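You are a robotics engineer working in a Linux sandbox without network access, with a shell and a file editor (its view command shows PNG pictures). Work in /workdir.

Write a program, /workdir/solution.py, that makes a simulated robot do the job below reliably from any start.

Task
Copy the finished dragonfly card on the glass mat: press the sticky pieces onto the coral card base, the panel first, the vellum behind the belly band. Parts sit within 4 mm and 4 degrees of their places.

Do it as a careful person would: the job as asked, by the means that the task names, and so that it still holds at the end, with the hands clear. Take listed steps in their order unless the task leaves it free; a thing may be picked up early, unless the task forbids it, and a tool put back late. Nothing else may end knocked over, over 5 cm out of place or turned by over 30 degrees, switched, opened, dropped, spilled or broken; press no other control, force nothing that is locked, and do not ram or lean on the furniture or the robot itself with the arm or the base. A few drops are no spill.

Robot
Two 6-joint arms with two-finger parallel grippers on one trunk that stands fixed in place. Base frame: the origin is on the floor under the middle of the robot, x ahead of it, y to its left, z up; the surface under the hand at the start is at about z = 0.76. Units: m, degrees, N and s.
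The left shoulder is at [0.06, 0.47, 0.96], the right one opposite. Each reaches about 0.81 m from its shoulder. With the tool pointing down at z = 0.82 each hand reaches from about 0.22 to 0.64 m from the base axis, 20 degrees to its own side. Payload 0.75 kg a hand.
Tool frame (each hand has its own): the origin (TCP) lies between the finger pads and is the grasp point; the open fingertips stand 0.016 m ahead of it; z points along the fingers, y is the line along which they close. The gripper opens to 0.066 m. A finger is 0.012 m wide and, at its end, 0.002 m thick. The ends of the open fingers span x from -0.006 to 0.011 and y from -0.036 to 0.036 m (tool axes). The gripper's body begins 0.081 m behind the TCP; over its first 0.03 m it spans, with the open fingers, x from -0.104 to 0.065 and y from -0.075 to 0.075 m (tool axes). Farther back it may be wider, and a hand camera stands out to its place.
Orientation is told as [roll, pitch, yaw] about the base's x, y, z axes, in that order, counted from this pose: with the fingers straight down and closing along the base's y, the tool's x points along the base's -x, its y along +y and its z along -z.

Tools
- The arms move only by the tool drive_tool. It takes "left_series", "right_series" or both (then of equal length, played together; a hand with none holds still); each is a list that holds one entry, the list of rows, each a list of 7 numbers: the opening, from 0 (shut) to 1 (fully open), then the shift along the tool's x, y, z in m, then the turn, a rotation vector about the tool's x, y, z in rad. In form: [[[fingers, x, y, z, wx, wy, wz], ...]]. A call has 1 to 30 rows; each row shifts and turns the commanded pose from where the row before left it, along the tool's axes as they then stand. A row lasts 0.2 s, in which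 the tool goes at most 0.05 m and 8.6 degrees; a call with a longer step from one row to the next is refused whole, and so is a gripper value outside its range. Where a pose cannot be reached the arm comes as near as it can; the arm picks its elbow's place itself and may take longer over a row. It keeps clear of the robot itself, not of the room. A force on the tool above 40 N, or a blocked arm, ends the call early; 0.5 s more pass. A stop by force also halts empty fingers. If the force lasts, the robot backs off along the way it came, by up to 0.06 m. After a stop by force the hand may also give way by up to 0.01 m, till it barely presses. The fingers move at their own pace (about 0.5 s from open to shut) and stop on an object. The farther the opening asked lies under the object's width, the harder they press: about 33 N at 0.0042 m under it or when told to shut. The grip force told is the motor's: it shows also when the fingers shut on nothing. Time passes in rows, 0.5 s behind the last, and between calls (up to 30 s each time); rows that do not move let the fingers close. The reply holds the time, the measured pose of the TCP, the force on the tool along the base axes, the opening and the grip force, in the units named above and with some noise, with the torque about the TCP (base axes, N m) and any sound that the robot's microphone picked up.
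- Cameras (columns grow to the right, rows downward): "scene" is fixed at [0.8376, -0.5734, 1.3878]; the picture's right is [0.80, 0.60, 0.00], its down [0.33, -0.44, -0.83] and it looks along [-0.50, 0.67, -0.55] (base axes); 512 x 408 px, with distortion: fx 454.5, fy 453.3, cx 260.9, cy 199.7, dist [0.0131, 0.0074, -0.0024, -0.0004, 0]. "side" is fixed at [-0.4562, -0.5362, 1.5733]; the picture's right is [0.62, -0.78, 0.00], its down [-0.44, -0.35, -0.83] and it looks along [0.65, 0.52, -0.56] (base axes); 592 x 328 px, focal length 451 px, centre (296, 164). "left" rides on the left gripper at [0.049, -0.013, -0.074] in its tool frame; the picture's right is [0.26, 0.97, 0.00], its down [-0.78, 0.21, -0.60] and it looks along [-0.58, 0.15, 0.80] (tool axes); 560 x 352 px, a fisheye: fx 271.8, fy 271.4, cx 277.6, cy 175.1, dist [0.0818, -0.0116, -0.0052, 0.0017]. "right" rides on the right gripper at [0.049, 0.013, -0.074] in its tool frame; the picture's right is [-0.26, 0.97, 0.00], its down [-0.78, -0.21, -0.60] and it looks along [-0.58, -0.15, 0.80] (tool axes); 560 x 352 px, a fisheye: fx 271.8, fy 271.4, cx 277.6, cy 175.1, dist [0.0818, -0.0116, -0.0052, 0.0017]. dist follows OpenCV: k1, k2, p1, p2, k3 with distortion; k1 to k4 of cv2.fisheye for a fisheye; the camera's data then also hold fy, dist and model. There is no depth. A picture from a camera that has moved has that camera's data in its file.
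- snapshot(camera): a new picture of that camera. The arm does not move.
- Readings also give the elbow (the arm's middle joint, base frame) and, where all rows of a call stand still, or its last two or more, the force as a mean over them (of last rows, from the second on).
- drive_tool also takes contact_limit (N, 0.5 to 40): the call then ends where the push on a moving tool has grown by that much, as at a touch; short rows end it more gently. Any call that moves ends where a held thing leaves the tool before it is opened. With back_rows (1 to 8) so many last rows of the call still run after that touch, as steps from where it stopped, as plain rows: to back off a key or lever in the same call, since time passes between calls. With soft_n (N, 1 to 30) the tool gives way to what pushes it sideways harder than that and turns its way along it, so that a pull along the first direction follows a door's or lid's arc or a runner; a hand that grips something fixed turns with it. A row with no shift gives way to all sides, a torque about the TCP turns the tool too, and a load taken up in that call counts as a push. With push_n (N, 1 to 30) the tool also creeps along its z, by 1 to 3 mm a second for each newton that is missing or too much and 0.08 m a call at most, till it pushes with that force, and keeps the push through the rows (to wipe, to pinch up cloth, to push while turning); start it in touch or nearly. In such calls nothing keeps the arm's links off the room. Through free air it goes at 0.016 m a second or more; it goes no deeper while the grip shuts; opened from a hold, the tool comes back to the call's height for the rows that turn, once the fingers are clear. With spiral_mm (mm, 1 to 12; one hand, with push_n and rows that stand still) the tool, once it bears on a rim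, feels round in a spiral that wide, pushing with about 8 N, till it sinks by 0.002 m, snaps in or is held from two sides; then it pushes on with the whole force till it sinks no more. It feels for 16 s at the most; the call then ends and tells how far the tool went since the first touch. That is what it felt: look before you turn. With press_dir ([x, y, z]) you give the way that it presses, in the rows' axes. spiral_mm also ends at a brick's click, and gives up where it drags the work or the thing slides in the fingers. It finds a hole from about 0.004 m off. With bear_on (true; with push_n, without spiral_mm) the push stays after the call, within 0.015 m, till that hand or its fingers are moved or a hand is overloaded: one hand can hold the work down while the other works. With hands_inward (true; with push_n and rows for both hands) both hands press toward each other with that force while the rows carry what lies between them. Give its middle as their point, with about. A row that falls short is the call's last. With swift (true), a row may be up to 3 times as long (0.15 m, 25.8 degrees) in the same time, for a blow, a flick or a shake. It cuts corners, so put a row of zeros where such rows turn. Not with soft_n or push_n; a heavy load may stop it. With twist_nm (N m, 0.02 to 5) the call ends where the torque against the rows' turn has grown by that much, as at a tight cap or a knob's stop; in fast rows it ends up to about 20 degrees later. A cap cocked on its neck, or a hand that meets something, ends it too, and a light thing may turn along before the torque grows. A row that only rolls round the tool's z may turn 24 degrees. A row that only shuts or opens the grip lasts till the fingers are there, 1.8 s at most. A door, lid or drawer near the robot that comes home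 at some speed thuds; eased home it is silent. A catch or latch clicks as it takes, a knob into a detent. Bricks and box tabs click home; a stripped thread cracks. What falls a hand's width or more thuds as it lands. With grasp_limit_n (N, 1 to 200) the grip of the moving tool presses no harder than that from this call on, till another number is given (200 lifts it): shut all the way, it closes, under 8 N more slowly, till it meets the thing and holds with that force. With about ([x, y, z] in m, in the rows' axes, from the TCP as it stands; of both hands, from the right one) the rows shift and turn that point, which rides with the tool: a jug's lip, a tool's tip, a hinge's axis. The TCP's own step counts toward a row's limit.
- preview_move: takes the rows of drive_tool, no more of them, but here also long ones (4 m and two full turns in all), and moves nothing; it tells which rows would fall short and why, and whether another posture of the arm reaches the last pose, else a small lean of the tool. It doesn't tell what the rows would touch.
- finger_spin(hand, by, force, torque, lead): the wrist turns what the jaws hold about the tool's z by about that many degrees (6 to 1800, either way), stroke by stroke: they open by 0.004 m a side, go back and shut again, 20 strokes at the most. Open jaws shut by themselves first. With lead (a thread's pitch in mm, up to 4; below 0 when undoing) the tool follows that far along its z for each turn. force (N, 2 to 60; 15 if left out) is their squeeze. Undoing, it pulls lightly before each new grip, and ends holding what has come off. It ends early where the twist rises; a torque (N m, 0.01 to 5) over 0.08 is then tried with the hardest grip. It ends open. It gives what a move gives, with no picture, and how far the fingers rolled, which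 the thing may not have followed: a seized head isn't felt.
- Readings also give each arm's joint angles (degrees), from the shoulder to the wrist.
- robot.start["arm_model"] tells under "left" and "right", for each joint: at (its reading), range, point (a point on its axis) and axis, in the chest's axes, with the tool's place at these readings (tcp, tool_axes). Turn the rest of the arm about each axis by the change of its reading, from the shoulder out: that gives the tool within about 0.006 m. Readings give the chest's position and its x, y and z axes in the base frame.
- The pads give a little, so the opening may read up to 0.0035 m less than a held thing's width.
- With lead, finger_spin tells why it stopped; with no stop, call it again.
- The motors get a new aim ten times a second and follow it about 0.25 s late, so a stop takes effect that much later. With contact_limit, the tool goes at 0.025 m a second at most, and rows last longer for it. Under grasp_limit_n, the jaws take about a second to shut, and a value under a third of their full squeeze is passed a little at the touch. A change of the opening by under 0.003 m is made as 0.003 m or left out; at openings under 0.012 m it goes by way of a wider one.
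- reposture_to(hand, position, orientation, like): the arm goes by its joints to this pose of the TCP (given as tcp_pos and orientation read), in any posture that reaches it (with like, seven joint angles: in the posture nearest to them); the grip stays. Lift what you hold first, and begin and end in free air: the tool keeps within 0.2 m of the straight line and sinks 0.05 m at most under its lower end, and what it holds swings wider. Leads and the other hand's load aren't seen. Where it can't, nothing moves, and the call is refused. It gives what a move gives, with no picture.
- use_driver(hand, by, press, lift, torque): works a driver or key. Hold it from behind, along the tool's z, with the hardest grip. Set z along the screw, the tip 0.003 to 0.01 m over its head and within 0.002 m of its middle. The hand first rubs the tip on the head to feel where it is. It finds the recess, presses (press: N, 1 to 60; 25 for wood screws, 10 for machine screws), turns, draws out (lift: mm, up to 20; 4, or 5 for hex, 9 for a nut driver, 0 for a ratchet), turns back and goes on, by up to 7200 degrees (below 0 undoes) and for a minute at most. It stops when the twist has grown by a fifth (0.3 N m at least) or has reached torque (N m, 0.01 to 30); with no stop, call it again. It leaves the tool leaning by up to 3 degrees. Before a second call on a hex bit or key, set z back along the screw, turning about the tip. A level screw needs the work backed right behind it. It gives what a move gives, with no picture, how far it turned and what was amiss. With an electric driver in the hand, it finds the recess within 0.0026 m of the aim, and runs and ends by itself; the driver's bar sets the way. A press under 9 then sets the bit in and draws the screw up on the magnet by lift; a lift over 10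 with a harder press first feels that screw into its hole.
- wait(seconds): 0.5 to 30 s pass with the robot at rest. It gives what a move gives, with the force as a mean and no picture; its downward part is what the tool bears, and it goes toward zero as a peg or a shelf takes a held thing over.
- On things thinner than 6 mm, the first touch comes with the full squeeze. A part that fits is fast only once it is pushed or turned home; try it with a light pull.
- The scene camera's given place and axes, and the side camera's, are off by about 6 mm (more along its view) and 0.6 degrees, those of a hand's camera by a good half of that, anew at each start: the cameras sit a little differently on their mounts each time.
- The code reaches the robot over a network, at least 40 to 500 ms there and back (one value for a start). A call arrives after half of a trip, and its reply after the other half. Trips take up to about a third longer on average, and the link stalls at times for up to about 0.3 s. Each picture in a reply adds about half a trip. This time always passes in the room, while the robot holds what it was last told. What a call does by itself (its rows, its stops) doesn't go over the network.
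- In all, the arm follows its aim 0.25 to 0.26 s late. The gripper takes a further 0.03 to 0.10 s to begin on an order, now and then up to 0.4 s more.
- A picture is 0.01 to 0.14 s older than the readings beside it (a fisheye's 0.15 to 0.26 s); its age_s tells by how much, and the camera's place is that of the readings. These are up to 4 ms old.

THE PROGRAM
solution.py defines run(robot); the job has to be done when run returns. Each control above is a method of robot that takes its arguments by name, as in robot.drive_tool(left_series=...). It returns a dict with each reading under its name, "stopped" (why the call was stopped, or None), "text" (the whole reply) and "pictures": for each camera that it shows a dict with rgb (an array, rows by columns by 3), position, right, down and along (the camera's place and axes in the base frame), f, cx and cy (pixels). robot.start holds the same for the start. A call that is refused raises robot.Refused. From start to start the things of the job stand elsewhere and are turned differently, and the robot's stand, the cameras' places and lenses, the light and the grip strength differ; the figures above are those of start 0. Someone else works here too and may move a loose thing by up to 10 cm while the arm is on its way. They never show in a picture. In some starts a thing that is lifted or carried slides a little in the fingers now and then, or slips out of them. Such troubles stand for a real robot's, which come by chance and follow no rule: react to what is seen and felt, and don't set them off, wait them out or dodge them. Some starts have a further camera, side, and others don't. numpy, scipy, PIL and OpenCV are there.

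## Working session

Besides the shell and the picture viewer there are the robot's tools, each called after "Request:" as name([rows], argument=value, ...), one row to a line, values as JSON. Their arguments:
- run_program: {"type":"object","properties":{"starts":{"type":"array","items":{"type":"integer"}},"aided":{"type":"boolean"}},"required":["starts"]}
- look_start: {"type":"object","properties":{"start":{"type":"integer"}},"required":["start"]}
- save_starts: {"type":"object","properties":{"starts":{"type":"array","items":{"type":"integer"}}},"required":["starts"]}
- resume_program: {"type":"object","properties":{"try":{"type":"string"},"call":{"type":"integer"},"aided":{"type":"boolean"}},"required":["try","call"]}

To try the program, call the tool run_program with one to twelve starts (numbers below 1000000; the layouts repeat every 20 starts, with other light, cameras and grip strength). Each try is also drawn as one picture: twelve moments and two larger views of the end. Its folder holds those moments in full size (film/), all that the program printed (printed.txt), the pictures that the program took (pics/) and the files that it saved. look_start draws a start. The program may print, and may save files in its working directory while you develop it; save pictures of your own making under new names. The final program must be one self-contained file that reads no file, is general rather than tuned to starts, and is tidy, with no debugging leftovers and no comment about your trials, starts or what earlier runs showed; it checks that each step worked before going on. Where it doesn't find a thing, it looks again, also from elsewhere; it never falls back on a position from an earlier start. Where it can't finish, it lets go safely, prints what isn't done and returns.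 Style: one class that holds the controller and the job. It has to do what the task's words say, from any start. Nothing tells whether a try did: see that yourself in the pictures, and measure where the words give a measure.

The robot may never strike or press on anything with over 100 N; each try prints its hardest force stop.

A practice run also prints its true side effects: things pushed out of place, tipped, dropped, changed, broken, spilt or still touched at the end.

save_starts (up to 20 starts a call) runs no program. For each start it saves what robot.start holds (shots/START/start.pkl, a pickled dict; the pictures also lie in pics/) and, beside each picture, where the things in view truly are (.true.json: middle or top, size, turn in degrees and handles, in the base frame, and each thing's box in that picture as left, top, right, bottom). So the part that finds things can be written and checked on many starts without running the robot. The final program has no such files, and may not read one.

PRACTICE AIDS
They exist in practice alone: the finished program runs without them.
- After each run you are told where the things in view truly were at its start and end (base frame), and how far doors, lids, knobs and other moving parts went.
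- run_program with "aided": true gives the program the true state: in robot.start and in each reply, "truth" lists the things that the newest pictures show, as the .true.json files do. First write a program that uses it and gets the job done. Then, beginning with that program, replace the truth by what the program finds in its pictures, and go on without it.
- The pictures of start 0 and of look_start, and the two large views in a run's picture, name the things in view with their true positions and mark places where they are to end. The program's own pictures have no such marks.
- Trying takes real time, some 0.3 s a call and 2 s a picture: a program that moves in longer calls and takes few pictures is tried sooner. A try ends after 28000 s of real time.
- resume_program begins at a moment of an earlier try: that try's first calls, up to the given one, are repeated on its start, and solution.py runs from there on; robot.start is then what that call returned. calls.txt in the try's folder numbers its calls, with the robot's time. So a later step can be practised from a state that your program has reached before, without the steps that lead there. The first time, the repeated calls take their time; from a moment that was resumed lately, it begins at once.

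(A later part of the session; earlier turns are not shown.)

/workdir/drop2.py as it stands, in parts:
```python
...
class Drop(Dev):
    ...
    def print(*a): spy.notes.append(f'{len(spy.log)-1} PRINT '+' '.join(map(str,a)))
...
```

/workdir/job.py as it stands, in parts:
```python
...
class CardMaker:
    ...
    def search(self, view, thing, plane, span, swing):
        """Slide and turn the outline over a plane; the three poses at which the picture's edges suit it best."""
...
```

Request:
run_program(starts=[33,34,35,36,37,39,41,42,43,44,45,46], aided=true)

```text
start 33: the program ran to its end; ended at 721 s after 359 calls; force stops 0; side effects: none; picture: runs/056_start33/film.png
truly, at the start (base frame, m): embossed coral panel middle [0.369, 0.197, 0.799], turned -90.0 degrees; vellum strip middle [0.284, -0.247, 0.782], turned -93.0 degrees; pearled belly band middle [0.339, -0.25, 0.783], turned -93.0 degrees; sentiment label middle [0.391, -0.308, 0.783], turned -93.0 degrees; die-cut butterfly middle [0.303, -0.346, 0.784], turned -93.0 degrees; small dragonfly middle [0.44, -0.309, 0.784], turned -93.0 degrees; large dragonfly middle [0.418, -0.203, 0.784], turned -93.0 degrees; coral card base middle [0.385, 0.0, 0.777], turned -90.0 degrees; card platform middle [0.385, 0.0, 0.769], turned -90.0 degrees; yellow blending tool middle [0.56, -0.355, 0.796], turned -90.0 degrees; wooden stamp middle [0.535, -0.455, 0.772], turned -82.0 degrees; panel board middle [0.369, 0.197, 0.779], turned -90.0 degrees; topper board middle [0.359, -0.251, 0.771], turned -93.0 degrees; wooden stamp middle [0.6, -0.44, 0.772], turned -96.0 degrees; pink blending tool middle [0.63, -0.355, 0.796], turned -90.0 degrees; coral dye pad lid middle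 [0.606, -0.244, 0.778], turned -66.0 degrees
truly, at the end (base frame, m): embossed coral panel middle [0.369, 0.197, 0.799], turned -90.0 degrees; vellum strip middle [0.286, -0.249, 0.782], turned -93.0 degrees; pearled belly band middle [0.341, -0.003, 0.778], turned -87.0 degrees; sentiment label middle [0.433, -0.033, 0.779], turned -90.0 degrees; die-cut butterfly middle [0.439, 0.034, 0.78], turned -90.0 degrees; small dragonfly middle [0.395, -0.031, 0.78], turned -89.0 degrees; large dragonfly middle [0.356, 0.03, 0.78], turned -90.0 degrees; coral card base middle [0.385, 0.0, 0.777], turned -90.0 degrees; card platform middle [0.385, 0.0, 0.769], turned -90.0 degrees; panel board middle [0.369, 0.197, 0.779], turned -90.0 degrees; orange card flap middle [0.635, -0.075, 0.768], turned to -0.0 degrees (shut 0.0, open 178.0); dragonfly greeting card front middle [0.696, 0.049, 0.771], turned to -0.0 degrees (shut 0.0, open 178.0); dragonfly greeting card middle [0.696, 0.049, 0.769], turned -85.0 degrees; glass craft mat middle [0.695, -0.003, 0.763], turned -90.0 degrees; orange greeting card middle [0.677, -0.088, 0.767], turned -111.0 degrees; pink dye pad lid middle [0.589, -0.207, 0.778], turned -66.0 degrees
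truly, parts that move: orange card flap turns from 0 (shut) to 178 (open) degrees: -0 at the start, -0 to -0 on the way, -0 at the end; dragonfly greeting card front turns from 0 (shut) to 178 (open) degrees: -0 at the start, -0 to -0 on the way, -0 at the end
360 calls band z0.783 t0 @26 OK* | band z0.775 t6 @49 OK* | large z0.766 t12 @94 OK** | large z0.769 t20 @135 OK* | small z0.77 t0 @180 OK* | small z0.784 t0 @204 OK* | label z0.769 t0 @246 OK* | label z0.766 t9 @270 OK* | butte z0.784 t0 @313 OK* | butte z0.77 t0 @334 OK*

start 34: the program ran to its end; ended at 860 s after 409 calls; force stops 0; side effects: none; picture: runs/056_start34/film.png
truly, at the start (base frame, m): embossed coral panel middle [0.382, 0.209, 0.799], turned -89.0 degrees; vellum strip middle [0.273, -0.213, 0.782], turned -91.0 degrees; pearled belly band middle [0.328, -0.214, 0.783], turned -91.0 degrees; sentiment label middle [0.382, -0.269, 0.783], turned -91.0 degrees; die-cut butterfly middle [0.297, -0.312, 0.784], turned -91.0 degrees; small dragonfly middle [0.431, -0.268, 0.784], turned -91.0 degrees; large dragonfly middle [0.405, -0.163, 0.784], turned -91.0 degrees; coral card base middle [0.385, 0.0, 0.777], turned -90.0 degrees; card platform middle [0.385, 0.0, 0.769], turned -90.0 degrees; topper board middle [0.348, -0.214, 0.771], turned -91.0 degrees; panel board middle [0.382, 0.209, 0.779], turned -89.0 degrees; yellow blending tool middle [0.56, -0.355, 0.796], turned -90.0 degrees; pink dye pad lid middle [0.599, -0.213, 0.778], turned -65.0 degrees; wooden stamp middle [0.535, -0.455, 0.772], turned -82.0 degrees; pink dye ink pad middle [0.599, -0.213, 0.773], turned -65.0 degrees; coral dye pad lid middle [0.617, -0.25, 0.778], turned -65.0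 degrees
truly, at the end (base frame, m): embossed coral panel middle [0.382, 0.209, 0.799], turned -89.0 degrees; vellum strip middle [0.273, -0.213, 0.782], turned -91.0 degrees; pearled belly band middle [0.342, 0.002, 0.778], turned -91.0 degrees; sentiment label middle [0.433, -0.031, 0.779], turned -90.0 degrees; die-cut butterfly middle [0.44, 0.032, 0.78], turned -89.0 degrees; small dragonfly middle [0.397, -0.033, 0.78], turned -90.0 degrees; large dragonfly middle [0.354, 0.029, 0.78], turned -90.0 degrees; coral card base middle [0.385, 0.0, 0.777], turned -90.0 degrees; card platform middle [0.385, 0.0, 0.769], turned -90.0 degrees; topper board middle [0.348, -0.214, 0.771], turned -91.0 degrees; orange card flap middle [0.641, -0.08, 0.768], turned to -0.0 degrees (shut 0.0, open 178.0); panel board middle [0.382, 0.209, 0.779], turned -89.0 degrees; pink dye pad lid middle [0.599, -0.213, 0.778], turned -65.0 degrees; orange greeting card middle [0.684, -0.092, 0.767], turned -109.0 degrees; glass craft mat middle [0.7, -0.006, 0.763], turned -89.0 degrees; dragonfly greeting card front middle [0.7, 0.045, 0.771], turned to -0.0 degrees (shut 0.0, open 178.0)
truly, parts that move: orange card flap turns from 0 (shut) to 178 (open) degrees: -0 at the start, -0 to -0 on the way, -0 at the end; peach card blank front turns from 0 (shut) to 178 (open) degrees: 2.4 at the start, 2.4 to 2.4 on the way, 2.4 at the end; leaf folder flap turns from 0 (shut) to 178 (open) degrees: -0 at the start, -0 to -0 on the way, -0 at the end; dragonfly greeting card front turns from 0 (shut) to 178 (open) degrees: -0 at the start, -0 to -0 on the way, -0 at the end
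410 calls band z0.778 t11 @28 OK* | band z0.781 t2 @53 OK* | small z0.789 t0 @95 OK* | small z0.77 t0 @118 OK* | large z0.775 t18 @157 OK**** | large z0.77 t9 @246 OK* | butte z0.774 t40 @293 OK* | butte z0.77 t0 @319 OK* | label z0.783 t0 @363 OK* | label z0.778 t20 @383 OK*

start 35: the program ran to its end; ended at 668 s after 344 calls; force stops 0; side effects: none; picture: runs/056_start35/film.png
truly, at the start (base frame, m): embossed coral panel middle [0.368, 0.329, 0.799], turned -93.0 degrees; vellum strip middle [0.282, -0.134, 0.782], turned -90.0 degrees; pearled belly band middle [0.337, -0.134, 0.783], turned -90.0 degrees; sentiment label middle [0.392, -0.189, 0.783], turned -90.0 degrees; die-cut butterfly middle [0.307, -0.232, 0.784], turned -90.0 degrees; small dragonfly middle [0.441, -0.186, 0.784], turned -90.0 degrees; large dragonfly middle [0.413, -0.082, 0.784], turned -90.0 degrees; topper board middle [0.357, -0.134, 0.771], turned -90.0 degrees; coral card base middle [0.385, 0.1, 0.777], turned -90.0 degrees; card platform middle [0.385, 0.1, 0.769], turned -90.0 degrees; pink dye pad lid middle [0.588, -0.115, 0.778], turned -65.0 degrees; yellow blending tool middle [0.56, -0.255, 0.796], turned -90.0 degrees; pink dye ink pad middle [0.588, -0.115, 0.773], turned -65.0 degrees; coral dye pad lid middle [0.605, -0.152, 0.778], turned -65.0 degrees; coral dye ink pad middle [0.605, -0.152, 0.773], turned -65.0 degrees; panel board middle [0.368, 0.329, 0.779], turned -93.0 degrees
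truly, at the end (base frame, m): embossed coral panel middle [0.368, 0.329, 0.799], turned -93.0 degrees; vellum strip middle [0.279, -0.135, 0.782], turned -89.0 degrees; pearled belly band middle [0.342, 0.1, 0.778], turned -90.0 degrees; sentiment label middle [0.433, 0.068, 0.779], turned -90.0 degrees; die-cut butterfly middle [0.441, 0.133, 0.78], turned -88.0 degrees; small dragonfly middle [0.396, 0.07, 0.78], turned -90.0 degrees; large dragonfly middle [0.357, 0.129, 0.78], turned -90.0 degrees; coral card base middle [0.385, 0.1, 0.777], turned -90.0 degrees; card platform middle [0.385, 0.1, 0.769], turned -90.0 degrees; panel board middle [0.368, 0.329, 0.779], turned -93.0 degrees; orange card flap middle [0.631, 0.017, 0.768], turned to -0.0 degrees (shut 0.0, open 178.0); dragonfly greeting card front middle [0.691, 0.142, 0.771], turned to -0.0 degrees (shut 0.0, open 178.0); dragonfly greeting card middle [0.691, 0.142, 0.769], turned -84.0 degrees; glass craft mat middle [0.69, 0.09, 0.763], turned -89.0 degrees; orange greeting card middle [0.674, 0.005, 0.767], turned -110.0 degrees; topper board middle [0.354, -0.135, 0.771], turned -89.0 degrees
truly, parts that move: orange card flap turns from 0 (shut) to 178 (open) degrees: -0 at the start, -0 to -0 on the way, -0 at the end; leaf folder flap turns from 0 (shut) to 178 (open) degrees: -0 at the start, -0 to -0 on the way, -0 at the end; dragonfly greeting card front turns from 0 (shut) to 178 (open) degrees: -0 at the start, -0 to -0 on the way, -0 at the end
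345 calls band z0.773 t11 @28 OK* | band z0.78 t2 @51 OK* | large z0.77 t7 @93 OK* | large z0.771 t9 @118 OK* | label z0.769 t0 @159 OK* | label z0.78 t24 @186 OK* | small z0.77 t0 @231 OK* | small z0.77 t0 @250 OK* | butte z0.784 t0 @293 OK* | butte z0.77 t0 @317 OK*

start 36: the program ran to its end; ended at 1063 s after 468 calls; force stops 0; side effects: none; picture: runs/056_start36/film.png
truly, at the start (base frame, m): embossed coral panel middle [0.366, 0.215, 0.799], turned -95.0 degrees; vellum strip middle [0.283, -0.253, 0.782], turned -90.0 degrees; pearled belly band middle [0.338, -0.253, 0.783], turned -90.0 degrees; sentiment label middle [0.394, -0.308, 0.783], turned -90.0 degrees; die-cut butterfly middle [0.309, -0.351, 0.784], turned -90.0 degrees; small dragonfly middle [0.442, -0.305, 0.784], turned -90.0 degrees; large dragonfly middle [0.414, -0.201, 0.784], turned -90.0 degrees; topper board middle [0.358, -0.253, 0.771], turned -90.0 degrees; coral card base middle [0.385, 0.0, 0.777], turned -90.0 degrees; card platform middle [0.385, 0.0, 0.769], turned -90.0 degrees; yellow blending tool middle [0.56, -0.355, 0.796], turned -90.0 degrees; wooden stamp middle [0.535, -0.455, 0.772], turned -82.0 degrees; panel board middle [0.366, 0.215, 0.779], turned -95.0 degrees; pink blending tool middle [0.63, -0.355, 0.796], turned -90.0 degrees; wooden stamp middle [0.6, -0.44, 0.772], turned -96.0 degrees; coral dye pad lid middle [0.617, -0.242, 0.778], turned -65.0 degrees
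truly, at the end (base frame, m): embossed coral panel middle [0.366, 0.215, 0.799], turned -95.0 degrees; vellum strip middle [0.283, -0.252, 0.782], turned -90.0 degrees; pearled belly band middle [0.341, 0.003, 0.778], turned -90.0 degrees; sentiment label middle [0.418, -0.146, 0.769], turned -85.0 degrees; die-cut butterfly middle [0.353, -0.219, 0.775], turned -91.0 degrees; small dragonfly middle [0.399, -0.03, 0.78], turned -90.0 degrees; large dragonfly middle [0.356, 0.029, 0.78], turned -90.0 degrees; coral card base middle [0.385, 0.0, 0.777], turned -90.0 degrees; card platform middle [0.385, 0.0, 0.769], turned -90.0 degrees; panel board middle [0.366, 0.215, 0.779], turned -95.0 degrees; topper board middle [0.358, -0.252, 0.771], turned -90.0 degrees; orange card flap middle [0.644, -0.073, 0.768], turned to -0.0 degrees (shut 0.0, open 178.0); pink dye pad lid middle [0.6, -0.205, 0.778], turned -65.0 degrees; pink dye ink pad middle [0.6, -0.205, 0.773], turned -65.0 degrees; dragonfly greeting card front middle [0.704, 0.052, 0.771], turned to -0.0 degrees (shut 0.0, open 178.0); dragonfly greeting card middle [0.704, 0.052, 0.769], turned -84.0 degrees
truly, parts that move: peach card blank front turns from 0 (shut) to 178 (open) degrees: 2.4 at the start, 2.4 to 2.4 on the way, 2.4 at the end; leaf folder flap turns from 0 (shut) to 178 (open) degrees: -0 at the start, -0 to -0 on the way, -0 at the end; orange card flap turns from 0 (shut) to 178 (open) degrees: -0 at the start, -0 to -0 on the way, -0 at the end; dragonfly greeting card front turns from 0 (shut) to 178 (open) degrees: -0 at the start, -0 to -0 on the way, -0 at the end; pale pink greeting card front turns from 0 (shut) to 178 (open) degrees: -0 at the start, -0 to -0 on the way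, -0 at the end
469 calls band z0.783 t0 @24 OK* | band z0.773 t11 @48 OK* | butte z0.775 t38 @92 FAILED t to its place | small z0.778 t35 @167 OK* | small z0.77 t0 @191 OK* | label z0.776 t15 @231 BADHOLD* | label z0.777 t25 @256 FAILED t to its place | large z0.769 t15 @353 BADHOLD**** | large z0.769 t19 @440 OK*

start 37: the program ran to its end; ended at 1260 s after 467 calls; force stops 1, the hardest at 40 N; side effects: none; picture: runs/056_start37/film.png
truly, at the start (base frame, m): embossed coral panel middle [0.367, 0.274, 0.799], turned -90.0 degrees; vellum strip middle [0.287, -0.173, 0.782], turned -83.0 degrees; pearled belly band middle [0.341, -0.167, 0.783], turned -83.0 degrees; sentiment label middle [0.402, -0.215, 0.783], turned -83.0 degrees; die-cut butterfly middle [0.323, -0.268, 0.784], turned -83.0 degrees; small dragonfly middle [0.451, -0.206, 0.784], turned -83.0 degrees; large dragonfly middle [0.411, -0.106, 0.784], turned -83.0 degrees; coral card base middle [0.385, 0.1, 0.777], turned -90.0 degrees; card platform middle [0.385, 0.1, 0.769], turned -90.0 degrees; topper board middle [0.361, -0.164, 0.771], turned -83.0 degrees; panel board middle [0.367, 0.274, 0.779], turned -90.0 degrees; yellow blending tool middle [0.56, -0.255, 0.796], turned -90.0 degrees; wooden stamp middle [0.535, -0.355, 0.772], turned -82.0 degrees; pink dye pad lid middle [0.593, -0.107, 0.778], turned -65.0 degrees; coral dye pad lid middle [0.61, -0.144, 0.778], turned -65.0 degrees; pink dye ink pad middle [0.593, -0.107, 0.773], turned -65.0 degrees
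truly, at the end (base frame, m): embossed coral panel middle [0.367, 0.274, 0.799], turned -90.0 degrees; vellum strip middle [0.3, -0.161, 0.782], turned -79.0 degrees; pearled belly band middle [0.338, 0.099, 0.778], turned -89.0 degrees; sentiment label middle [0.432, 0.069, 0.779], turned -90.0 degrees; die-cut butterfly middle [0.329, -0.264, 0.77], turned -127.0 degrees; small dragonfly middle [0.441, -0.106, 0.77], turned -102.0 degrees; large dragonfly middle [0.419, -0.085, 0.783], turned -75.0 degrees; topper board middle [0.373, -0.147, 0.771], turned -79.0 degrees; coral card base middle [0.385, 0.1, 0.777], turned -90.0 degrees; card platform middle [0.385, 0.1, 0.769], turned -90.0 degrees; pink dye pad lid middle [0.593, -0.107, 0.778], turned -65.0 degrees; pink dye ink pad middle [0.593, -0.107, 0.773], turned -65.0 degrees; panel board middle [0.367, 0.274, 0.779], turned -90.0 degrees; coral dye pad lid middle [0.61, -0.144, 0.778], turned -65.0 degrees; coral dye ink pad middle [0.61, -0.144, 0.773], turned -65.0 degrees; yellow blending tool middle [0.56, -0.255, 0.796], turned -90.0 degrees
truly, parts that move: orange card flap turns from 0 (shut) to 178 (open) degrees: -0 at the start, -0 to -0 on the way, -0 at the end; dragonfly greeting card front turns from 0 (shut) to 178 (open) degrees: -0 at the start, -0 to -0 on the way, -0 at the end; leaf folder flap turns from 0 (shut) to 178 (open) degrees: -0 at the start, -0 to -0 on the way, -0 at the end; flower folder flap turns from 0 (shut) to 178 (open) degrees: -0 at the start, -0 to -0 on the way, -0 at the end
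CUT OFF BY MY TIME GUARD  F F
468 calls band z0.769 t0 @26 OK** | band z0.775 t6 @63 OK* | small z0.778 t34 @108 F FAILED not to be seen | label z0.788 t0 @191 OK* | None FAILED t to its place

start 39: the program ran to its end; ended at 1106 s after 458 calls; force stops 1, the hardest at 42 N; side effects: dc board bits is still touched; picture: runs/056_start39/film.png
truly, at the start (base frame, m): embossed coral panel middle [0.351, 0.301, 0.799], turned -87.0 degrees; vellum strip middle [0.291, -0.188, 0.782], turned -84.0 degrees; pearled belly band middle [0.346, -0.183, 0.783], turned -84.0 degrees; sentiment label middle [0.406, -0.232, 0.783], turned -84.0 degrees; die-cut butterfly middle [0.326, -0.284, 0.784], turned -84.0 degrees; small dragonfly middle [0.455, -0.225, 0.784], turned -84.0 degrees; large dragonfly middle [0.417, -0.124, 0.784], turned -84.0 degrees; coral card base middle [0.385, 0.1, 0.777], turned -90.0 degrees; card platform middle [0.385, 0.1, 0.769], turned -90.0 degrees; topper board middle [0.366, -0.181, 0.771], turned -84.0 degrees; panel board middle [0.351, 0.301, 0.779], turned -87.0 degrees; yellow blending tool middle [0.56, -0.255, 0.796], turned -90.0 degrees; pink dye pad lid middle [0.589, -0.107, 0.778], turned -66.0 degrees; wooden stamp middle [0.535, -0.355, 0.772], turned -82.0 degrees; coral dye pad lid middle [0.606, -0.144, 0.778], turned -66.0 degrees; pink dye ink pad middle [0.589, -0.107, 0.773], turned -66.0 degrees
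truly, at the end (base frame, m): embossed coral panel middle [0.351, 0.301, 0.799], turned -87.0 degrees; vellum strip middle [0.241, -0.205, 0.782], turned -80.0 degrees; pearled belly band middle [0.342, 0.101, 0.778], turned -91.0 degrees; sentiment label middle [0.425, -0.011, 0.761], turned -89.0 degrees; die-cut butterfly middle [0.319, -0.159, 0.77], turned -18.0 degrees; small dragonfly middle [0.397, 0.069, 0.78], turned -90.0 degrees; large dragonfly middle [0.373, -0.161, 0.77], turned -172.0 degrees; topper board middle [0.315, -0.192, 0.771], turned -80.0 degrees; yellow blending tool middle [0.56, -0.255, 0.796], turned -90.0 degrees; panel board middle [0.351, 0.301, 0.779], turned -87.0 degrees; wooden stamp middle [0.535, -0.355, 0.772], turned -82.0 degrees; pink dye pad lid middle [0.597, -0.108, 0.778], turned -63.0 degrees; coral dye pad lid middle [0.607, -0.146, 0.778], turned -63.0 degrees; pink dye ink pad middle [0.597, -0.108, 0.773], turned -63.0 degrees; coral dye ink pad middle [0.607, -0.146, 0.773], turned -63.0 degrees; pink blending tool middle [0.63, -0.255, 0.796], turned -90.0 degrees
truly, parts that move: leaf folder flap turns from 0 (shut) to 178 (open) degrees: -0 at the start, -0 to -0 on the way, -0 at the end; flower folder flap turns from 0 (shut) to 178 (open) degrees: -0 at the start, -0 to -0 on the way, -0 at the end; orange card flap turns from 0 (shut) to 178 (open) degrees: -0 at the start, -0 to -0 on the way, -0 at the end; dragonfly greeting card front turns from 0 (shut) to 178 (open) degrees: -0 at the start, -0 to -0 on the way, -0 at the end
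459 calls band z0.775 t11 @27 OK* | band z0.775 t6 @48 OK* | small z0.77 t0 @90 OK* | small z0.762 t0 @113 BADHOLD* | label z0.788 t0 @156 OK* | label z0.761 t0 @180 FAILED t to its place | butte z0.771 t17 @264 FAILED t to its place | None FAILED t to its place

start 41: the program ran to its end; ended at 585 s after 285 calls; force stops 0; side effects: none; picture: runs/056_start41/film.png
truly, at the start (base frame, m): embossed coral panel middle [0.385, 0.287, 0.799], turned -83.0 degrees; vellum strip middle [0.281, -0.165, 0.782], turned -86.0 degrees; pearled belly band middle [0.336, -0.161, 0.783], turned -86.0 degrees; sentiment label middle [0.395, -0.212, 0.783], turned -86.0 degrees; die-cut butterfly middle [0.313, -0.261, 0.784], turned -86.0 degrees; small dragonfly middle [0.444, -0.206, 0.784], turned -86.0 degrees; large dragonfly middle [0.408, -0.104, 0.784], turned -86.0 degrees; topper board middle [0.356, -0.159, 0.771], turned -86.0 degrees; coral card base middle [0.385, 0.1, 0.777], turned -90.0 degrees; card platform middle [0.385, 0.1, 0.769], turned -90.0 degrees; panel board middle [0.385, 0.287, 0.779], turned -83.0 degrees; yellow blending tool middle [0.56, -0.255, 0.796], turned -90.0 degrees; pink dye pad lid middle [0.591, -0.115, 0.778], turned -67.0 degrees; pink dye ink pad middle [0.591, -0.115, 0.773], turned -67.0 degrees; coral dye pad lid middle [0.607, -0.152, 0.778], turned -67.0 degrees; coral dye ink pad middle [0.607, -0.152, 0.773], turned -67.0 degrees
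truly, at the end (base frame, m): embossed coral panel middle [0.385, 0.287, 0.799], turned -83.0 degrees; vellum strip middle [0.281, -0.164, 0.782], turned -86.0 degrees; pearled belly band middle [0.341, 0.098, 0.778], turned -89.0 degrees; sentiment label middle [0.435, 0.063, 0.784], turned -90.0 degrees; die-cut butterfly middle [0.31, -0.252, 0.778], turned -25.0 degrees; small dragonfly middle [0.398, 0.069, 0.78], turned -89.0 degrees; large dragonfly middle [0.426, 0.044, 0.78], turned -87.0 degrees; coral card base middle [0.386, 0.1, 0.777], turned -90.0 degrees; panel board middle [0.385, 0.287, 0.779], turned -83.0 degrees; card platform middle [0.385, 0.1, 0.769], turned -90.0 degrees; topper board middle [0.356, -0.159, 0.771], turned -86.0 degrees; orange card flap middle [0.639, 0.016, 0.768], turned to -0.0 degrees (shut 0.0, open 178.0); pink dye pad lid middle [0.591, -0.115, 0.778], turned -67.0 degrees; pink dye ink pad middle [0.591, -0.115, 0.773], turned -67.0 degrees; leaf folder flap middle [0.665, 0.33, 0.769], turned to -0.0 degrees (shut 0.0, open 178.0); leaf embossing folder middle [0.665, 0.33, 0.767], turned -60.0 degrees
truly, parts that move: leaf folder flap turns from 0 (shut) to 178 (open) degrees: -0 at the start, -0 to -0 on the way, -0 at the end; orange card flap turns from 0 (shut) to 178 (open) degrees: -0 at the start, -0 to -0 on the way, -0 at the end; white card blank front turns from 0 (shut) to 178 (open) degrees: 2.4 at the start, 2.4 to 2.4 on the way, 2.4 at the end
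286 calls band z0.783 t0 @28 OK* | band z0.775 t6 @51 OK* | label z0.788 t0 @97 OK* | label z0.788 t0 @116 OK* | butte z0.778 t78 @158 FAILED not to be seen | small z0.77 t0 @195 OK* | small z0.77 t0 @218 OK* | None FAILED not to be seen

start 42: the program ran to its end; ended at 618 s after 302 calls; force stops 0; side effects: none; picture: runs/056_start42/film.png
truly, at the start (base frame, m): embossed coral panel middle [0.349, 0.212, 0.799], turned -92.0 degrees; vellum strip middle [0.289, -0.234, 0.782], turned -91.0 degrees; pearled belly band middle [0.344, -0.235, 0.783], turned -91.0 degrees; sentiment label middle [0.398, -0.29, 0.783], turned -91.0 degrees; die-cut butterfly middle [0.312, -0.333, 0.784], turned -91.0 degrees; small dragonfly middle [0.447, -0.288, 0.784], turned -91.0 degrees; large dragonfly middle [0.42, -0.184, 0.784], turned -91.0 degrees; topper board middle [0.364, -0.235, 0.771], turned -91.0 degrees; coral card base middle [0.385, 0.0, 0.777], turned -90.0 degrees; card platform middle [0.385, 0.0, 0.769], turned -90.0 degrees; yellow blending tool middle [0.56, -0.355, 0.796], turned -90.0 degrees; pink dye pad lid middle [0.584, -0.213, 0.778], turned -66.0 degrees; coral dye pad lid middle [0.6, -0.25, 0.778], turned -66.0 degrees; pink dye ink pad middle [0.584, -0.213, 0.773], turned -66.0 degrees; coral dye ink pad middle [0.6, -0.25, 0.773], turned -66.0 degrees; panel board middle [0.349, 0.212, 0.779], turned -92.0 degrees
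truly, at the end (base frame, m): embossed coral panel middle [0.349, 0.212, 0.799], turned -92.0 degrees; vellum strip middle [0.284, -0.229, 0.782], turned -91.0 degrees; pearled belly band middle [0.341, -0.001, 0.778], turned -90.0 degrees; sentiment label middle [0.433, -0.036, 0.779], turned -90.0 degrees; die-cut butterfly middle [0.441, 0.03, 0.78], turned -89.0 degrees; small dragonfly middle [0.398, -0.034, 0.78], turned -91.0 degrees; large dragonfly middle [0.405, -0.084, 0.775], turned 79.0 degrees; coral card base middle [0.385, 0.0, 0.777], turned -90.0 degrees; card platform middle [0.385, 0.0, 0.769], turned -90.0 degrees; panel board middle [0.349, 0.212, 0.779], turned -92.0 degrees; topper board middle [0.359, -0.231, 0.771], turned -91.0 degrees; orange card flap middle [0.629, -0.081, 0.768], turned to -0.0 degrees (shut 0.0, open 178.0); pink dye pad lid middle [0.584, -0.213, 0.778], turned -66.0 degrees; pink dye ink pad middle [0.584, -0.213, 0.773], turned -66.0 degrees; leaf folder flap middle [0.649, 0.233, 0.769], turned to -0.0 degrees (shut 0.0, open 178.0); leaf embossing folder middle [0.649, 0.233, 0.767], turned -59.0 degrees
truly, parts that move: orange card flap turns from 0 (shut) to 178 (open) degrees: -0 at the start, -0 to -0 on the way, -0 at the end; dragonfly greeting card front turns from 0 (shut) to 178 (open) degrees: -0 at the start, -0 to -0 on the way, -0 at the end; leaf folder flap turns from 0 (shut) to 178 (open) degrees: -0 at the start, -0 to -0 on the way, -0 at the end
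303 calls band z0.783 t0 @24 OK* | band z0.783 t0 @43 OK* | small z0.775 t22 @84 OK* | small z0.77 t0 @108 BADHOLD* | label z0.774 t31 @153 F BADHOLD* | label z0.776 t15 @189 OK* | butte z0.77 t0 @229 BADHOLD* | butte z0.77 t12 @255 BADHOLD* | None FAILED not to be seen

start 43: the program ran to its end; ended at 924 s after 415 calls; force stops 0; side effects: none; picture: runs/056_start43/film.png
truly, at the start (base frame, m): embossed coral panel middle [0.361, 0.217, 0.799], turned -93.0 degrees; vellum strip middle [0.291, -0.24, 0.782], turned -82.0 degrees; pearled belly band middle [0.345, -0.233, 0.783], turned -82.0 degrees; sentiment label middle [0.407, -0.28, 0.783], turned -82.0 degrees; die-cut butterfly middle [0.329, -0.334, 0.784], turned -82.0 degrees; small dragonfly middle [0.455, -0.27, 0.784], turned -82.0 degrees; large dragonfly middle [0.413, -0.171, 0.784], turned -82.0 degrees; yellow blending tool middle [0.56, -0.355, 0.796], turned -90.0 degrees; wooden stamp middle [0.535, -0.455, 0.772], turned -82.0 degrees; pink blending tool middle [0.63, -0.355, 0.796], turned -90.0 degrees; wooden stamp middle [0.6, -0.44, 0.772], turned -96.0 degrees; coral card base middle [0.385, 0.0, 0.777], turned -90.0 degrees; card platform middle [0.385, 0.0, 0.769], turned -90.0 degrees; coral dye pad lid middle [0.6, -0.243, 0.778], turned -67.0 degrees; topper board middle [0.365, -0.23, 0.771], turned -82.0 degrees; coral dye ink pad middle [0.6, -0.243, 0.773], turned -67.0 degrees
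truly, at the end (base frame, m): embossed coral panel middle [0.361, 0.217, 0.799], turned -93.0 degrees; vellum strip middle [0.285, -0.243, 0.782], turned -84.0 degrees; pearled belly band middle [0.34, -0.001, 0.778], turned -90.0 degrees; sentiment label middle [0.407, -0.255, 0.769], turned -76.0 degrees; die-cut butterfly middle [0.444, 0.034, 0.78], turned -90.0 degrees; small dragonfly middle [0.448, -0.249, 0.77], turned -34.0 degrees; large dragonfly middle [0.355, 0.027, 0.78], turned -90.0 degrees; orange card flap middle [0.632, -0.075, 0.768], turned to -0.0 degrees (shut 0.0, open 178.0); coral card base middle [0.385, 0.0, 0.777], turned -90.0 degrees; card platform middle [0.385, 0.0, 0.769], turned -90.0 degrees; glass craft mat middle [0.694, -0.004, 0.763], turned -91.0 degrees; dragonfly greeting card front middle [0.696, 0.048, 0.771], turned to -0.0 degrees (shut 0.0, open 178.0); dragonfly greeting card middle [0.696, 0.048, 0.769], turned -86.0 degrees; orange greeting card middle [0.674, -0.089, 0.767], turned -112.0 degrees; pale pink greeting card front middle [0.743, -0.058, 0.771], turned to -0.0 degrees (shut 0.0, open 178.0); pale pink greeting card middle [0.743, -0.058, 0.77], turned -105.0 degrees
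truly, parts that move: orange card flap turns from 0 (shut) to 178 (open) degrees: -0 at the start, -0 to -0 on the way, -0 at the end; dragonfly greeting card front turns from 0 (shut) to 178 (open) degrees: -0 at the start, -0 to -0 on the way, -0 at the end; peach card blank front turns from 0 (shut) to 178 (open) degrees: 2.4 at the start, 2.4 to 2.4 on the way, 2.4 at the end; pale pink greeting card front turns from 0 (shut) to 178 (open) degrees: -0 at the start, -0 to -0 on the way, -0 at the end
416 calls band z0.779 t11 @26 OK* | band z0.774 t5 @46 OK* | large z0.77 t6 @90 OK** | large z0.77 t6 @134 OK* | small z0.78 t41 @180 FAILED not to be seen | butte z0.77 t0 @257 OK* | butte z0.77 t0 @282 OK* | label z0.769 t0 @327 BADHOLD** | label z0.769 t0 @375 FAILED t to its place

start 44: the program ran to its end; ended at 788 s after 371 calls; force stops 0; side effects: none; picture: runs/056_start44/film.png
truly, at the start (base frame, m): embossed coral panel middle [0.421, 0.171, 0.799], turned -90.0 degrees; vellum strip middle [0.335, -0.246, 0.782], turned -92.0 degrees; pearled belly band middle [0.39, -0.248, 0.783], turned -92.0 degrees; sentiment label middle [0.443, -0.304, 0.783], turned -92.0 degrees; die-cut butterfly middle [0.357, -0.345, 0.784], turned -92.0 degrees; small dragonfly middle [0.492, -0.303, 0.784], turned -92.0 degrees; large dragonfly middle [0.467, -0.198, 0.784], turned -92.0 degrees; coral card base middle [0.435, 0.0, 0.777], turned -90.0 degrees; card platform middle [0.435, 0.0, 0.769], turned -90.0 degrees; panel board middle [0.421, 0.171, 0.779], turned -90.0 degrees; topper board middle [0.41, -0.248, 0.771], turned -92.0 degrees; yellow blending tool middle [0.61, -0.355, 0.796], turned -90.0 degrees; wooden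 stamp middle [0.585, -0.455, 0.772], turned -82.0 degrees; pink dye pad lid middle [0.651, -0.215, 0.778], turned -66.0 degrees; pink dye ink pad middle [0.651, -0.215, 0.773], turned -66.0 degrees; coral dye pad lid middle [0.667, -0.253, 0.778], turned -66.0 degrees
truly, at the end (base frame, m): embossed coral panel middle [0.421, 0.171, 0.799], turned -90.0 degrees; vellum strip middle [0.335, -0.246, 0.782], turned -92.0 degrees; pearled belly band middle [0.39, -0.002, 0.778], turned -89.0 degrees; sentiment label middle [0.484, -0.037, 0.779], turned -91.0 degrees; die-cut butterfly middle [0.38, -0.24, 0.777], turned -91.0 degrees; small dragonfly middle [0.446, -0.034, 0.78], turned -90.0 degrees; large dragonfly middle [0.408, 0.031, 0.78], turned -88.0 degrees; coral card base middle [0.435, 0.0, 0.777], turned -90.0 degrees; card platform middle [0.435, 0.0, 0.769], turned -90.0 degrees; panel board middle [0.421, 0.171, 0.779], turned -90.0 degrees; orange card flap middle [0.697, -0.084, 0.768], turned to -0.0 degrees (shut 0.0, open 178.0); topper board middle [0.409, -0.249, 0.771], turned -92.0 degrees; pink dye pad lid middle [0.651, -0.215, 0.778], turned -66.0 degrees; pink dye ink pad middle [0.651, -0.215, 0.773], turned -66.0 degrees; orange greeting card middle [0.739, -0.097, 0.767], turned -111.0 degrees; glass craft mat middle [0.757, -0.012, 0.763], turned -90.0 degrees
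truly, parts that move: orange card flap turns from 0 (shut) to 178 (open) degrees: -0 at the start, -0 to -0 on the way, -0 at the end; peach card blank front turns from 0 (shut) to 178 (open) degrees: 2.4 at the start, 2.4 to 2.4 on the way, 2.4 at the end; dragonfly greeting card front turns from 0 (shut) to 178 (open) degrees: -0 at the start, -0 to -0 on the way, -0 at the end
372 calls band z0.783 t0 @24 OK* | band z0.775 t6 @43 OK* | large z0.77 t6 @85 OK* | large z0.77 t23 @111 OK* | butte z0.784 t0 @154 FAILED not to be seen | small z0.78 t41 @212 OK* | small z0.77 t0 @245 OK* | label z0.769 t0 @290 OK** | label z0.768 t13 @324 OK**

start 45: the program ran to its end; ended at 1136 s after 473 calls; force stops 0; side effects: none; picture: runs/056_start45/film.png
truly, at the start (base frame, m): embossed coral panel middle [0.362, 0.301, 0.799], turned -93.0 degrees; vellum strip middle [0.291, -0.137, 0.782], turned -91.0 degrees; pearled belly band middle [0.346, -0.138, 0.783], turned -91.0 degrees; sentiment label middle [0.4, -0.195, 0.783], turned -91.0 degrees; die-cut butterfly middle [0.314, -0.236, 0.784], turned -91.0 degrees; small dragonfly middle [0.449, -0.193, 0.784], turned -91.0 degrees; large dragonfly middle [0.424, -0.089, 0.784], turned -91.0 degrees; topper board middle [0.366, -0.139, 0.771], turned -91.0 degrees; coral card base middle [0.385, 0.1, 0.777], turned -90.0 degrees; card platform middle [0.385, 0.1, 0.769], turned -90.0 degrees; panel board middle [0.362, 0.301, 0.779], turned -93.0 degrees; yellow blending tool middle [0.56, -0.255, 0.796], turned -90.0 degrees; pink dye pad lid middle [0.581, -0.122, 0.778], turned -66.0 degrees; pink dye ink pad middle [0.581, -0.122, 0.773], turned -66.0 degrees; coral dye pad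 lid middle [0.598, -0.159, 0.778], turned -66.0 degrees; coral dye ink pad middle [0.598, -0.159, 0.773], turned -66.0 degrees
truly, at the end (base frame, m): embossed coral panel middle [0.362, 0.301, 0.799], turned -93.0 degrees; vellum strip middle [0.286, -0.136, 0.782], turned -91.0 degrees; pearled belly band middle [0.339, 0.1, 0.778], turned -88.0 degrees; sentiment label middle [0.412, -0.034, 0.769], turned -114.0 degrees; die-cut butterfly middle [0.441, 0.133, 0.78], turned -88.0 degrees; small dragonfly middle [0.425, -0.099, 0.783], turned -2.0 degrees; large dragonfly middle [0.408, -0.095, 0.788], turned 0.0 degrees; coral card base middle [0.385, 0.1, 0.777], turned -90.0 degrees; card platform middle [0.385, 0.1, 0.769], turned -90.0 degrees; panel board middle [0.362, 0.301, 0.779], turned -93.0 degrees; topper board middle [0.361, -0.138, 0.771], turned -91.0 degrees; orange card flap middle [0.627, 0.009, 0.768], turned to -0.0 degrees (shut 0.0, open 178.0); pink dye pad lid middle [0.581, -0.122, 0.778], turned -66.0 degrees; orange greeting card middle [0.669, -0.003, 0.767], turned -111.0 degrees; coral dye pad lid middle [0.598, -0.159, 0.778], turned -66.0 degrees; leaf folder flap middle [0.65, 0.324, 0.769], turned to -0.0 degrees (shut 0.0, open 178.0)
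truly, parts that move: leaf folder flap turns from 0 (shut) to 178 (open) degrees: -0 at the start, -0 to -0 on the way, -0 at the end; flower folder flap turns from 0 (shut) to 178 (open) degrees: -0 at the start, -0 to -0 on the way, -0 at the end; orange card flap turns from 0 (shut) to 178 (open) degrees: -0 at the start, -0 to -0 on the way, -0 at the end; dragonfly greeting card front turns from 0 (shut) to 178 (open) degrees: -0 at the start, -0 to -0 on the way, -0 at the end
CUT OFF BY MY TIME GUARD small z0.777 t40 @434 F
474 calls band z0.783 t0 @26 OK* | band z0.775 t6 @49 OK* | butte z0.77 t0 @97 OK* | butte z0.77 t0 @123 OK* | label z0.781 t28 @165 OK* | label z0.769 t0 @189 FAILED t to its place |  F F F F F F FAILED t to its place

start 46: the program ran to its end; ended at 887 s after 390 calls; force stops 0; side effects: none; picture: runs/056_start46/film.png
truly, at the start (base frame, m): embossed coral panel middle [0.377, 0.312, 0.799], turned -90.0 degrees; vellum strip middle [0.284, -0.157, 0.782], turned -90.0 degrees; pearled belly band middle [0.339, -0.157, 0.783], turned -90.0 degrees; sentiment label middle [0.394, -0.212, 0.783], turned -90.0 degrees; die-cut butterfly middle [0.31, -0.255, 0.784], turned -90.0 degrees; small dragonfly middle [0.443, -0.209, 0.784], turned -90.0 degrees; large dragonfly middle [0.415, -0.105, 0.784], turned -90.0 degrees; coral card base middle [0.385, 0.1, 0.777], turned -90.0 degrees; card platform middle [0.385, 0.1, 0.769], turned -90.0 degrees; panel board middle [0.377, 0.312, 0.779], turned -90.0 degrees; topper board middle [0.359, -0.157, 0.771], turned -90.0 degrees; orange card flap middle [0.637, 0.015, 0.768], turned to -0.0 degrees (shut 0.0, open 178.0); yellow blending tool middle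 [0.56, -0.255, 0.796], turned -90.0 degrees; dragonfly greeting card front middle [0.696, 0.141, 0.771], turned to -0.0 degrees (shut 0.0, open 178.0); dragonfly greeting card middle [0.696, 0.14, 0.769], turned -84.0 degrees; glass craft mat middle [0.696, 0.089, 0.763], turned -89.0 degrees
truly, at the end (base frame, m): embossed coral panel middle [0.377, 0.312, 0.799], turned -90.0 degrees; vellum strip middle [0.284, -0.157, 0.782], turned -90.0 degrees; pearled belly band middle [0.344, 0.105, 0.778], turned -89.0 degrees; sentiment label middle [0.419, -0.036, 0.769], turned -90.0 degrees; die-cut butterfly middle [0.44, 0.133, 0.78], turned -89.0 degrees; small dragonfly middle [0.428, -0.116, 0.782], turned -91.0 degrees; large dragonfly middle [0.357, 0.133, 0.78], turned -88.0 degrees; orange card flap middle [0.637, 0.015, 0.768], turned to -0.0 degrees (shut 0.0, open 178.0); coral card base middle [0.388, 0.105, 0.777], turned -89.0 degrees; card platform middle [0.388, 0.105, 0.769], turned -89.0 degrees; orange greeting card middle [0.679, 0.003, 0.767], turned -110.0 degrees; glass craft mat middle [0.696, 0.089, 0.763], turned -89.0 degrees; dragonfly greeting card front middle [0.696, 0.141, 0.771], turned to -0.0 degrees (shut 0.0, open 178.0); dragonfly greeting card middle [0.696, 0.14, 0.769], turned -84.0 degrees; pink dye pad lid middle [0.594, -0.117, 0.778], turned -65.0 degrees; pink dye ink pad middle [0.594, -0.117, 0.773], turned -65.0 degrees
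truly, parts that move: orange card flap turns from 0 (shut) to 178 (open) degrees: -0 at the start, -0 to -0 on the way, -0 at the end; dragonfly greeting card front turns from 0 (shut) to 178 (open) degrees: -0 at the start, -0 to -0 on the way, -0 at the end; leaf folder flap turns from 0 (shut) to 178 (open) degrees: -0 at the start, -0 to -0 on the way, -0 at the end; flower folder flap turns from 0 (shut) to 178 (open) degrees: -0 at the start, -0 to -0 on the way, -0 at the end
391 calls band z0.782 t12 @24 OK* | band z0.769 t0 @44 OK* | butte z0.77 t0 @86 OK* | butte z0.762 t0 @109 OK*** | large z0.77 t7 @190 OK* | large z0.764 t7 @216 OK* | small z0.782 t49 @252 FAILED not to be seen | label z0.777 t16 @298 OK* | label z0.769 t17 @322 FAILED t to its place
```

```bash
cd /workdir && cat > nt.py <<'E'
import sys,re
run=sys.argv[1]; a,b=int(sys.argv[2]),int(sys.argv[3])
last=None
for l in open(f'runs/{run}/notes.txt'):
    i=int(l.split()[0])
    if not a<=i<=b: continue
    if re.search(r'FAIL 0\.[0-4]|RECOVER|find_topper|in_place|injected|fit r card ok|grip r [1-9]|alight|INJECT|lay ',l): continue
    l=re.sub(r' d \[.*?\]','',l).replace('Working on the ','').replace(' dragonfly','').replace('  ',' ').replace('fit r ','')
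    print(l.rstrip()[:130])
E
echo 36 butterfly; python nt.py 056_start36 92 125; echo 36 label; python nt.py 056_start36 231 285; echo 43 label;  python nt.py 056_start43 327 400
```

```text
36 butterfly
92  grip r 0.0 -> 0.0 25.9
92 FELL butterfly 0.34 T[0.352, -0.218, 0.775] -92.0 t38
97  butterfly ok 0.82 [348.6 -221.8 783.8 5.5 7.5 -96.0] T[0.352, -0.218, 0.775] -92.0 t38
99  butterfly ok 0.66 [346.7 -221.2 777.6 12.1 7.2 -94.7] T[0.352, -0.218, 0.775] -92.0 t38
99 pick butterfly t=226
103 PRINT butterfly: the butterfly was not where it had been.
108  butterfly ok 0.86 [346.7 -221.4 775.7 3.3 6.4 -96.4] T[0.352, -0.218, 0.775] -92.0 t38
110  butterfly ok 0.74 [346.0 -221.4 776.7 18.7 7.3 -94.6] T[0.352, -0.218, 0.775] -92.0 t38
110 pick butterfly t=254
114 PRINT butterfly: the butterfly was not where it had been.
119  butterfly ok 0.86 [347.0 -221.8 779.0 8.5 6.7 -95.5] T[0.352, -0.218, 0.775] -92.0 t38
121  butterfly ok 0.76 [345.8 -222.0 776.8 17.2 6.7 -94.1] T[0.352, -0.218, 0.775] -92.0 t38
121 pick butterfly t=284
125 PRINT butterfly: the butterfly was not where it had been.
36 label
231  grip r 0.0 -> 0.0 25.0
231 FELL label 0.17 T[0.4, -0.262, 0.776] -89.0 t15
236  label ok 1.00 [393.4 -264.2 780.7 -0.9 -16.7 -88.9] T[0.4, -0.262, 0.776] -89.0 t15
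238  label ok 1.00 [392.3 -264.2 778.2 -2.3 -16.6 -88.6] T[0.4, -0.262, 0.776] -89.0 t15
238 pick label t=551
241  label ok 1.00 [392.1 -264.2 777.5 -3.4 -16.0 -88.6] T[0.4, -0.262, 0.776] -89.0 t15
251  grip r 0.0 -> 0.013 6.7
252  grip r 0.0 -> 0.0127 9.5
256  grip r 0.0 -> 0.0 25.9
256 FELL label 0.49 T[0.417, -0.149, 0.777] -90.0 t25
261  label FAIL 0.50 [411.2 -149.3 784.2 -0.2 -3.3 -89.0] T[0.417, -0.149, 0.777] -90.0 t25
261  label FAIL 0.50 [411.2 -149.2 779.2 1.2 -3.9 -89.0] T[0.417, -0.149, 0.777] -90.0 t25
261  label FAIL 0.50 [331.1 -273.2 778.5 15.6 -2.3 -90.0] T[0.417, -0.149, 0.777] -90.0 t25
261  label FAIL 0.50 [328.5 -239.6 764.7 11.2 -1.2 -90.0] T[0.417, -0.149, 0.777] -90.0 t25
261  label FAIL 0.50 [331.1 -238.5 777.1 15.6 -1.4 -90.0] T[0.417, -0.149, 0.777] -90.0 t25
263  label ok 0.78 [409.4 -144.6 775.3 0.2 -2.2 -88.8] T[0.417, -0.149, 0.777] -90.0 t25
265  label FAIL 0.50 [410.2 -151.1 777.2 -0.5 -5.5 -91.2] T[0.417, -0.149, 0.777] -90.0 t25
265  label FAIL 0.50 [329.1 -271.8 777.5 15.5 -0.5 -90.3] T[0.417, -0.149, 0.777] -90.0 t25
265  label FAIL 0.50 [326.1 -272.5 764.7 10.9 -0.4 -90.3] T[0.417, -0.149, 0.777] -90.0 t25
265  label FAIL 0.50 [329.4 -237.1 777.4 15.9 1.2 -90.6] T[0.417, -0.149, 0.777] -90.0 t25
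265  label FAIL 0.50 [326.5 -233.8 765.0 11.5 0.4 -90.4] T[0.417, -0.149, 0.777] -90.0 t25
267  label ok 0.88 [528.9 9.5 780.9 8.2 -11.9 -94.1] T[0.417, -0.149, 0.777] -90.0 t25
269  label FAIL 0.50 [538.8 20.7 776.8 10.2 -10.4 -89.0] T[0.417, -0.149, 0.777] -90.0 t25
269  label ok 0.85 [538.9 14.9 778.0 11.1 -9.0 -89.0] T[0.417, -0.149, 0.777] -90.0 t25
269 pick label t=620
272  label ok 0.87 [539.4 14.5 775.5 10.7 -3.8 -89.0] T[0.417, -0.149, 0.777] -90.0 t25
278  grip r 0.0 -> 0.0 18.5
278 PRINT label: the fingers missed the label.
284  label ok 0.87 [540.2 13.5 776.1 10.3 -3.5 -88.9] T[0.417, -0.149, 0.777] -90.0 t25
284 pick label t=652
43 label
327  grip r 0.0 -> 0.0 8.1
327 FELL label 0.13 T[0.407, -0.254, 0.769] -76.0 t0
332  label ok 1.00 [403.5 -257.3 775.2 0.1 -3.0 -75.9] T[0.407, -0.254, 0.769] -76.0 t0
334  label ok 1.00 [403.8 -257.2 771.4 -2.5 1.1 -76.0] T[0.407, -0.254, 0.769] -76.0 t0
334 pick label t=767
337  label ok 1.00 [403.8 -257.2 771.2 -3.0 0.9 -76.0] T[0.407, -0.254, 0.769] -76.0 t0
349  grip r 0.0 -> 0.0076 3.8
349 PRINT label: the fingers missed the label.
355  label ok 1.00 [403.8 -257.5 771.2 -3.2 0.9 -76.0] T[0.407, -0.254, 0.769] -76.0 t0
355 pick label t=808
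358  label ok 0.98 [403.9 -257.4 771.2 -3.1 0.8 -76.0] T[0.407, -0.254, 0.769] -76.0 t0
370  grip r 0.0 -> 0.0137 2.7
371  grip r 0.0 -> 0.0 25.7
375  grip r 0.0 -> 0.0 17.3
375 FELL label 0.65 T[0.407, -0.255, 0.769] -76.0 t0
380  label ok 0.96 [524.2 -43.0 784.2 11.0 -18.9 -99.2] T[0.407, -0.255, 0.769] -76.0 t0
382  label ok 0.69 [545.0 -42.5 784.3 12.7 -15.4 -92.6] T[0.407, -0.255, 0.769] -76.0 t0
382 pick label t=862
385  label FAIL 0.50 [545.3 -42.7 782.7 14.6 -11.6 -91.4] T[0.407, -0.255, 0.769] -76.0 t0
385 PRINT label: the label was not where it had been.
390  label ok 0.87 [526.2 12.1 786.1 9.4 -11.1 -95.9] T[0.407, -0.255, 0.769] -76.0 t0
392  label ok 0.86 [535.6 14.8 784.3 11.6 -9.1 -90.8] T[0.407, -0.255, 0.769] -76.0 t0
392 pick label t=880
395  label ok 0.88 [535.8 14.2 782.1 11.1 -4.1 -90.8] T[0.407, -0.255, 0.769] -76.0 t0
400  grip r 0.0 -> 0.0 0.1
400 PRINT label: the fingers missed the label.
```

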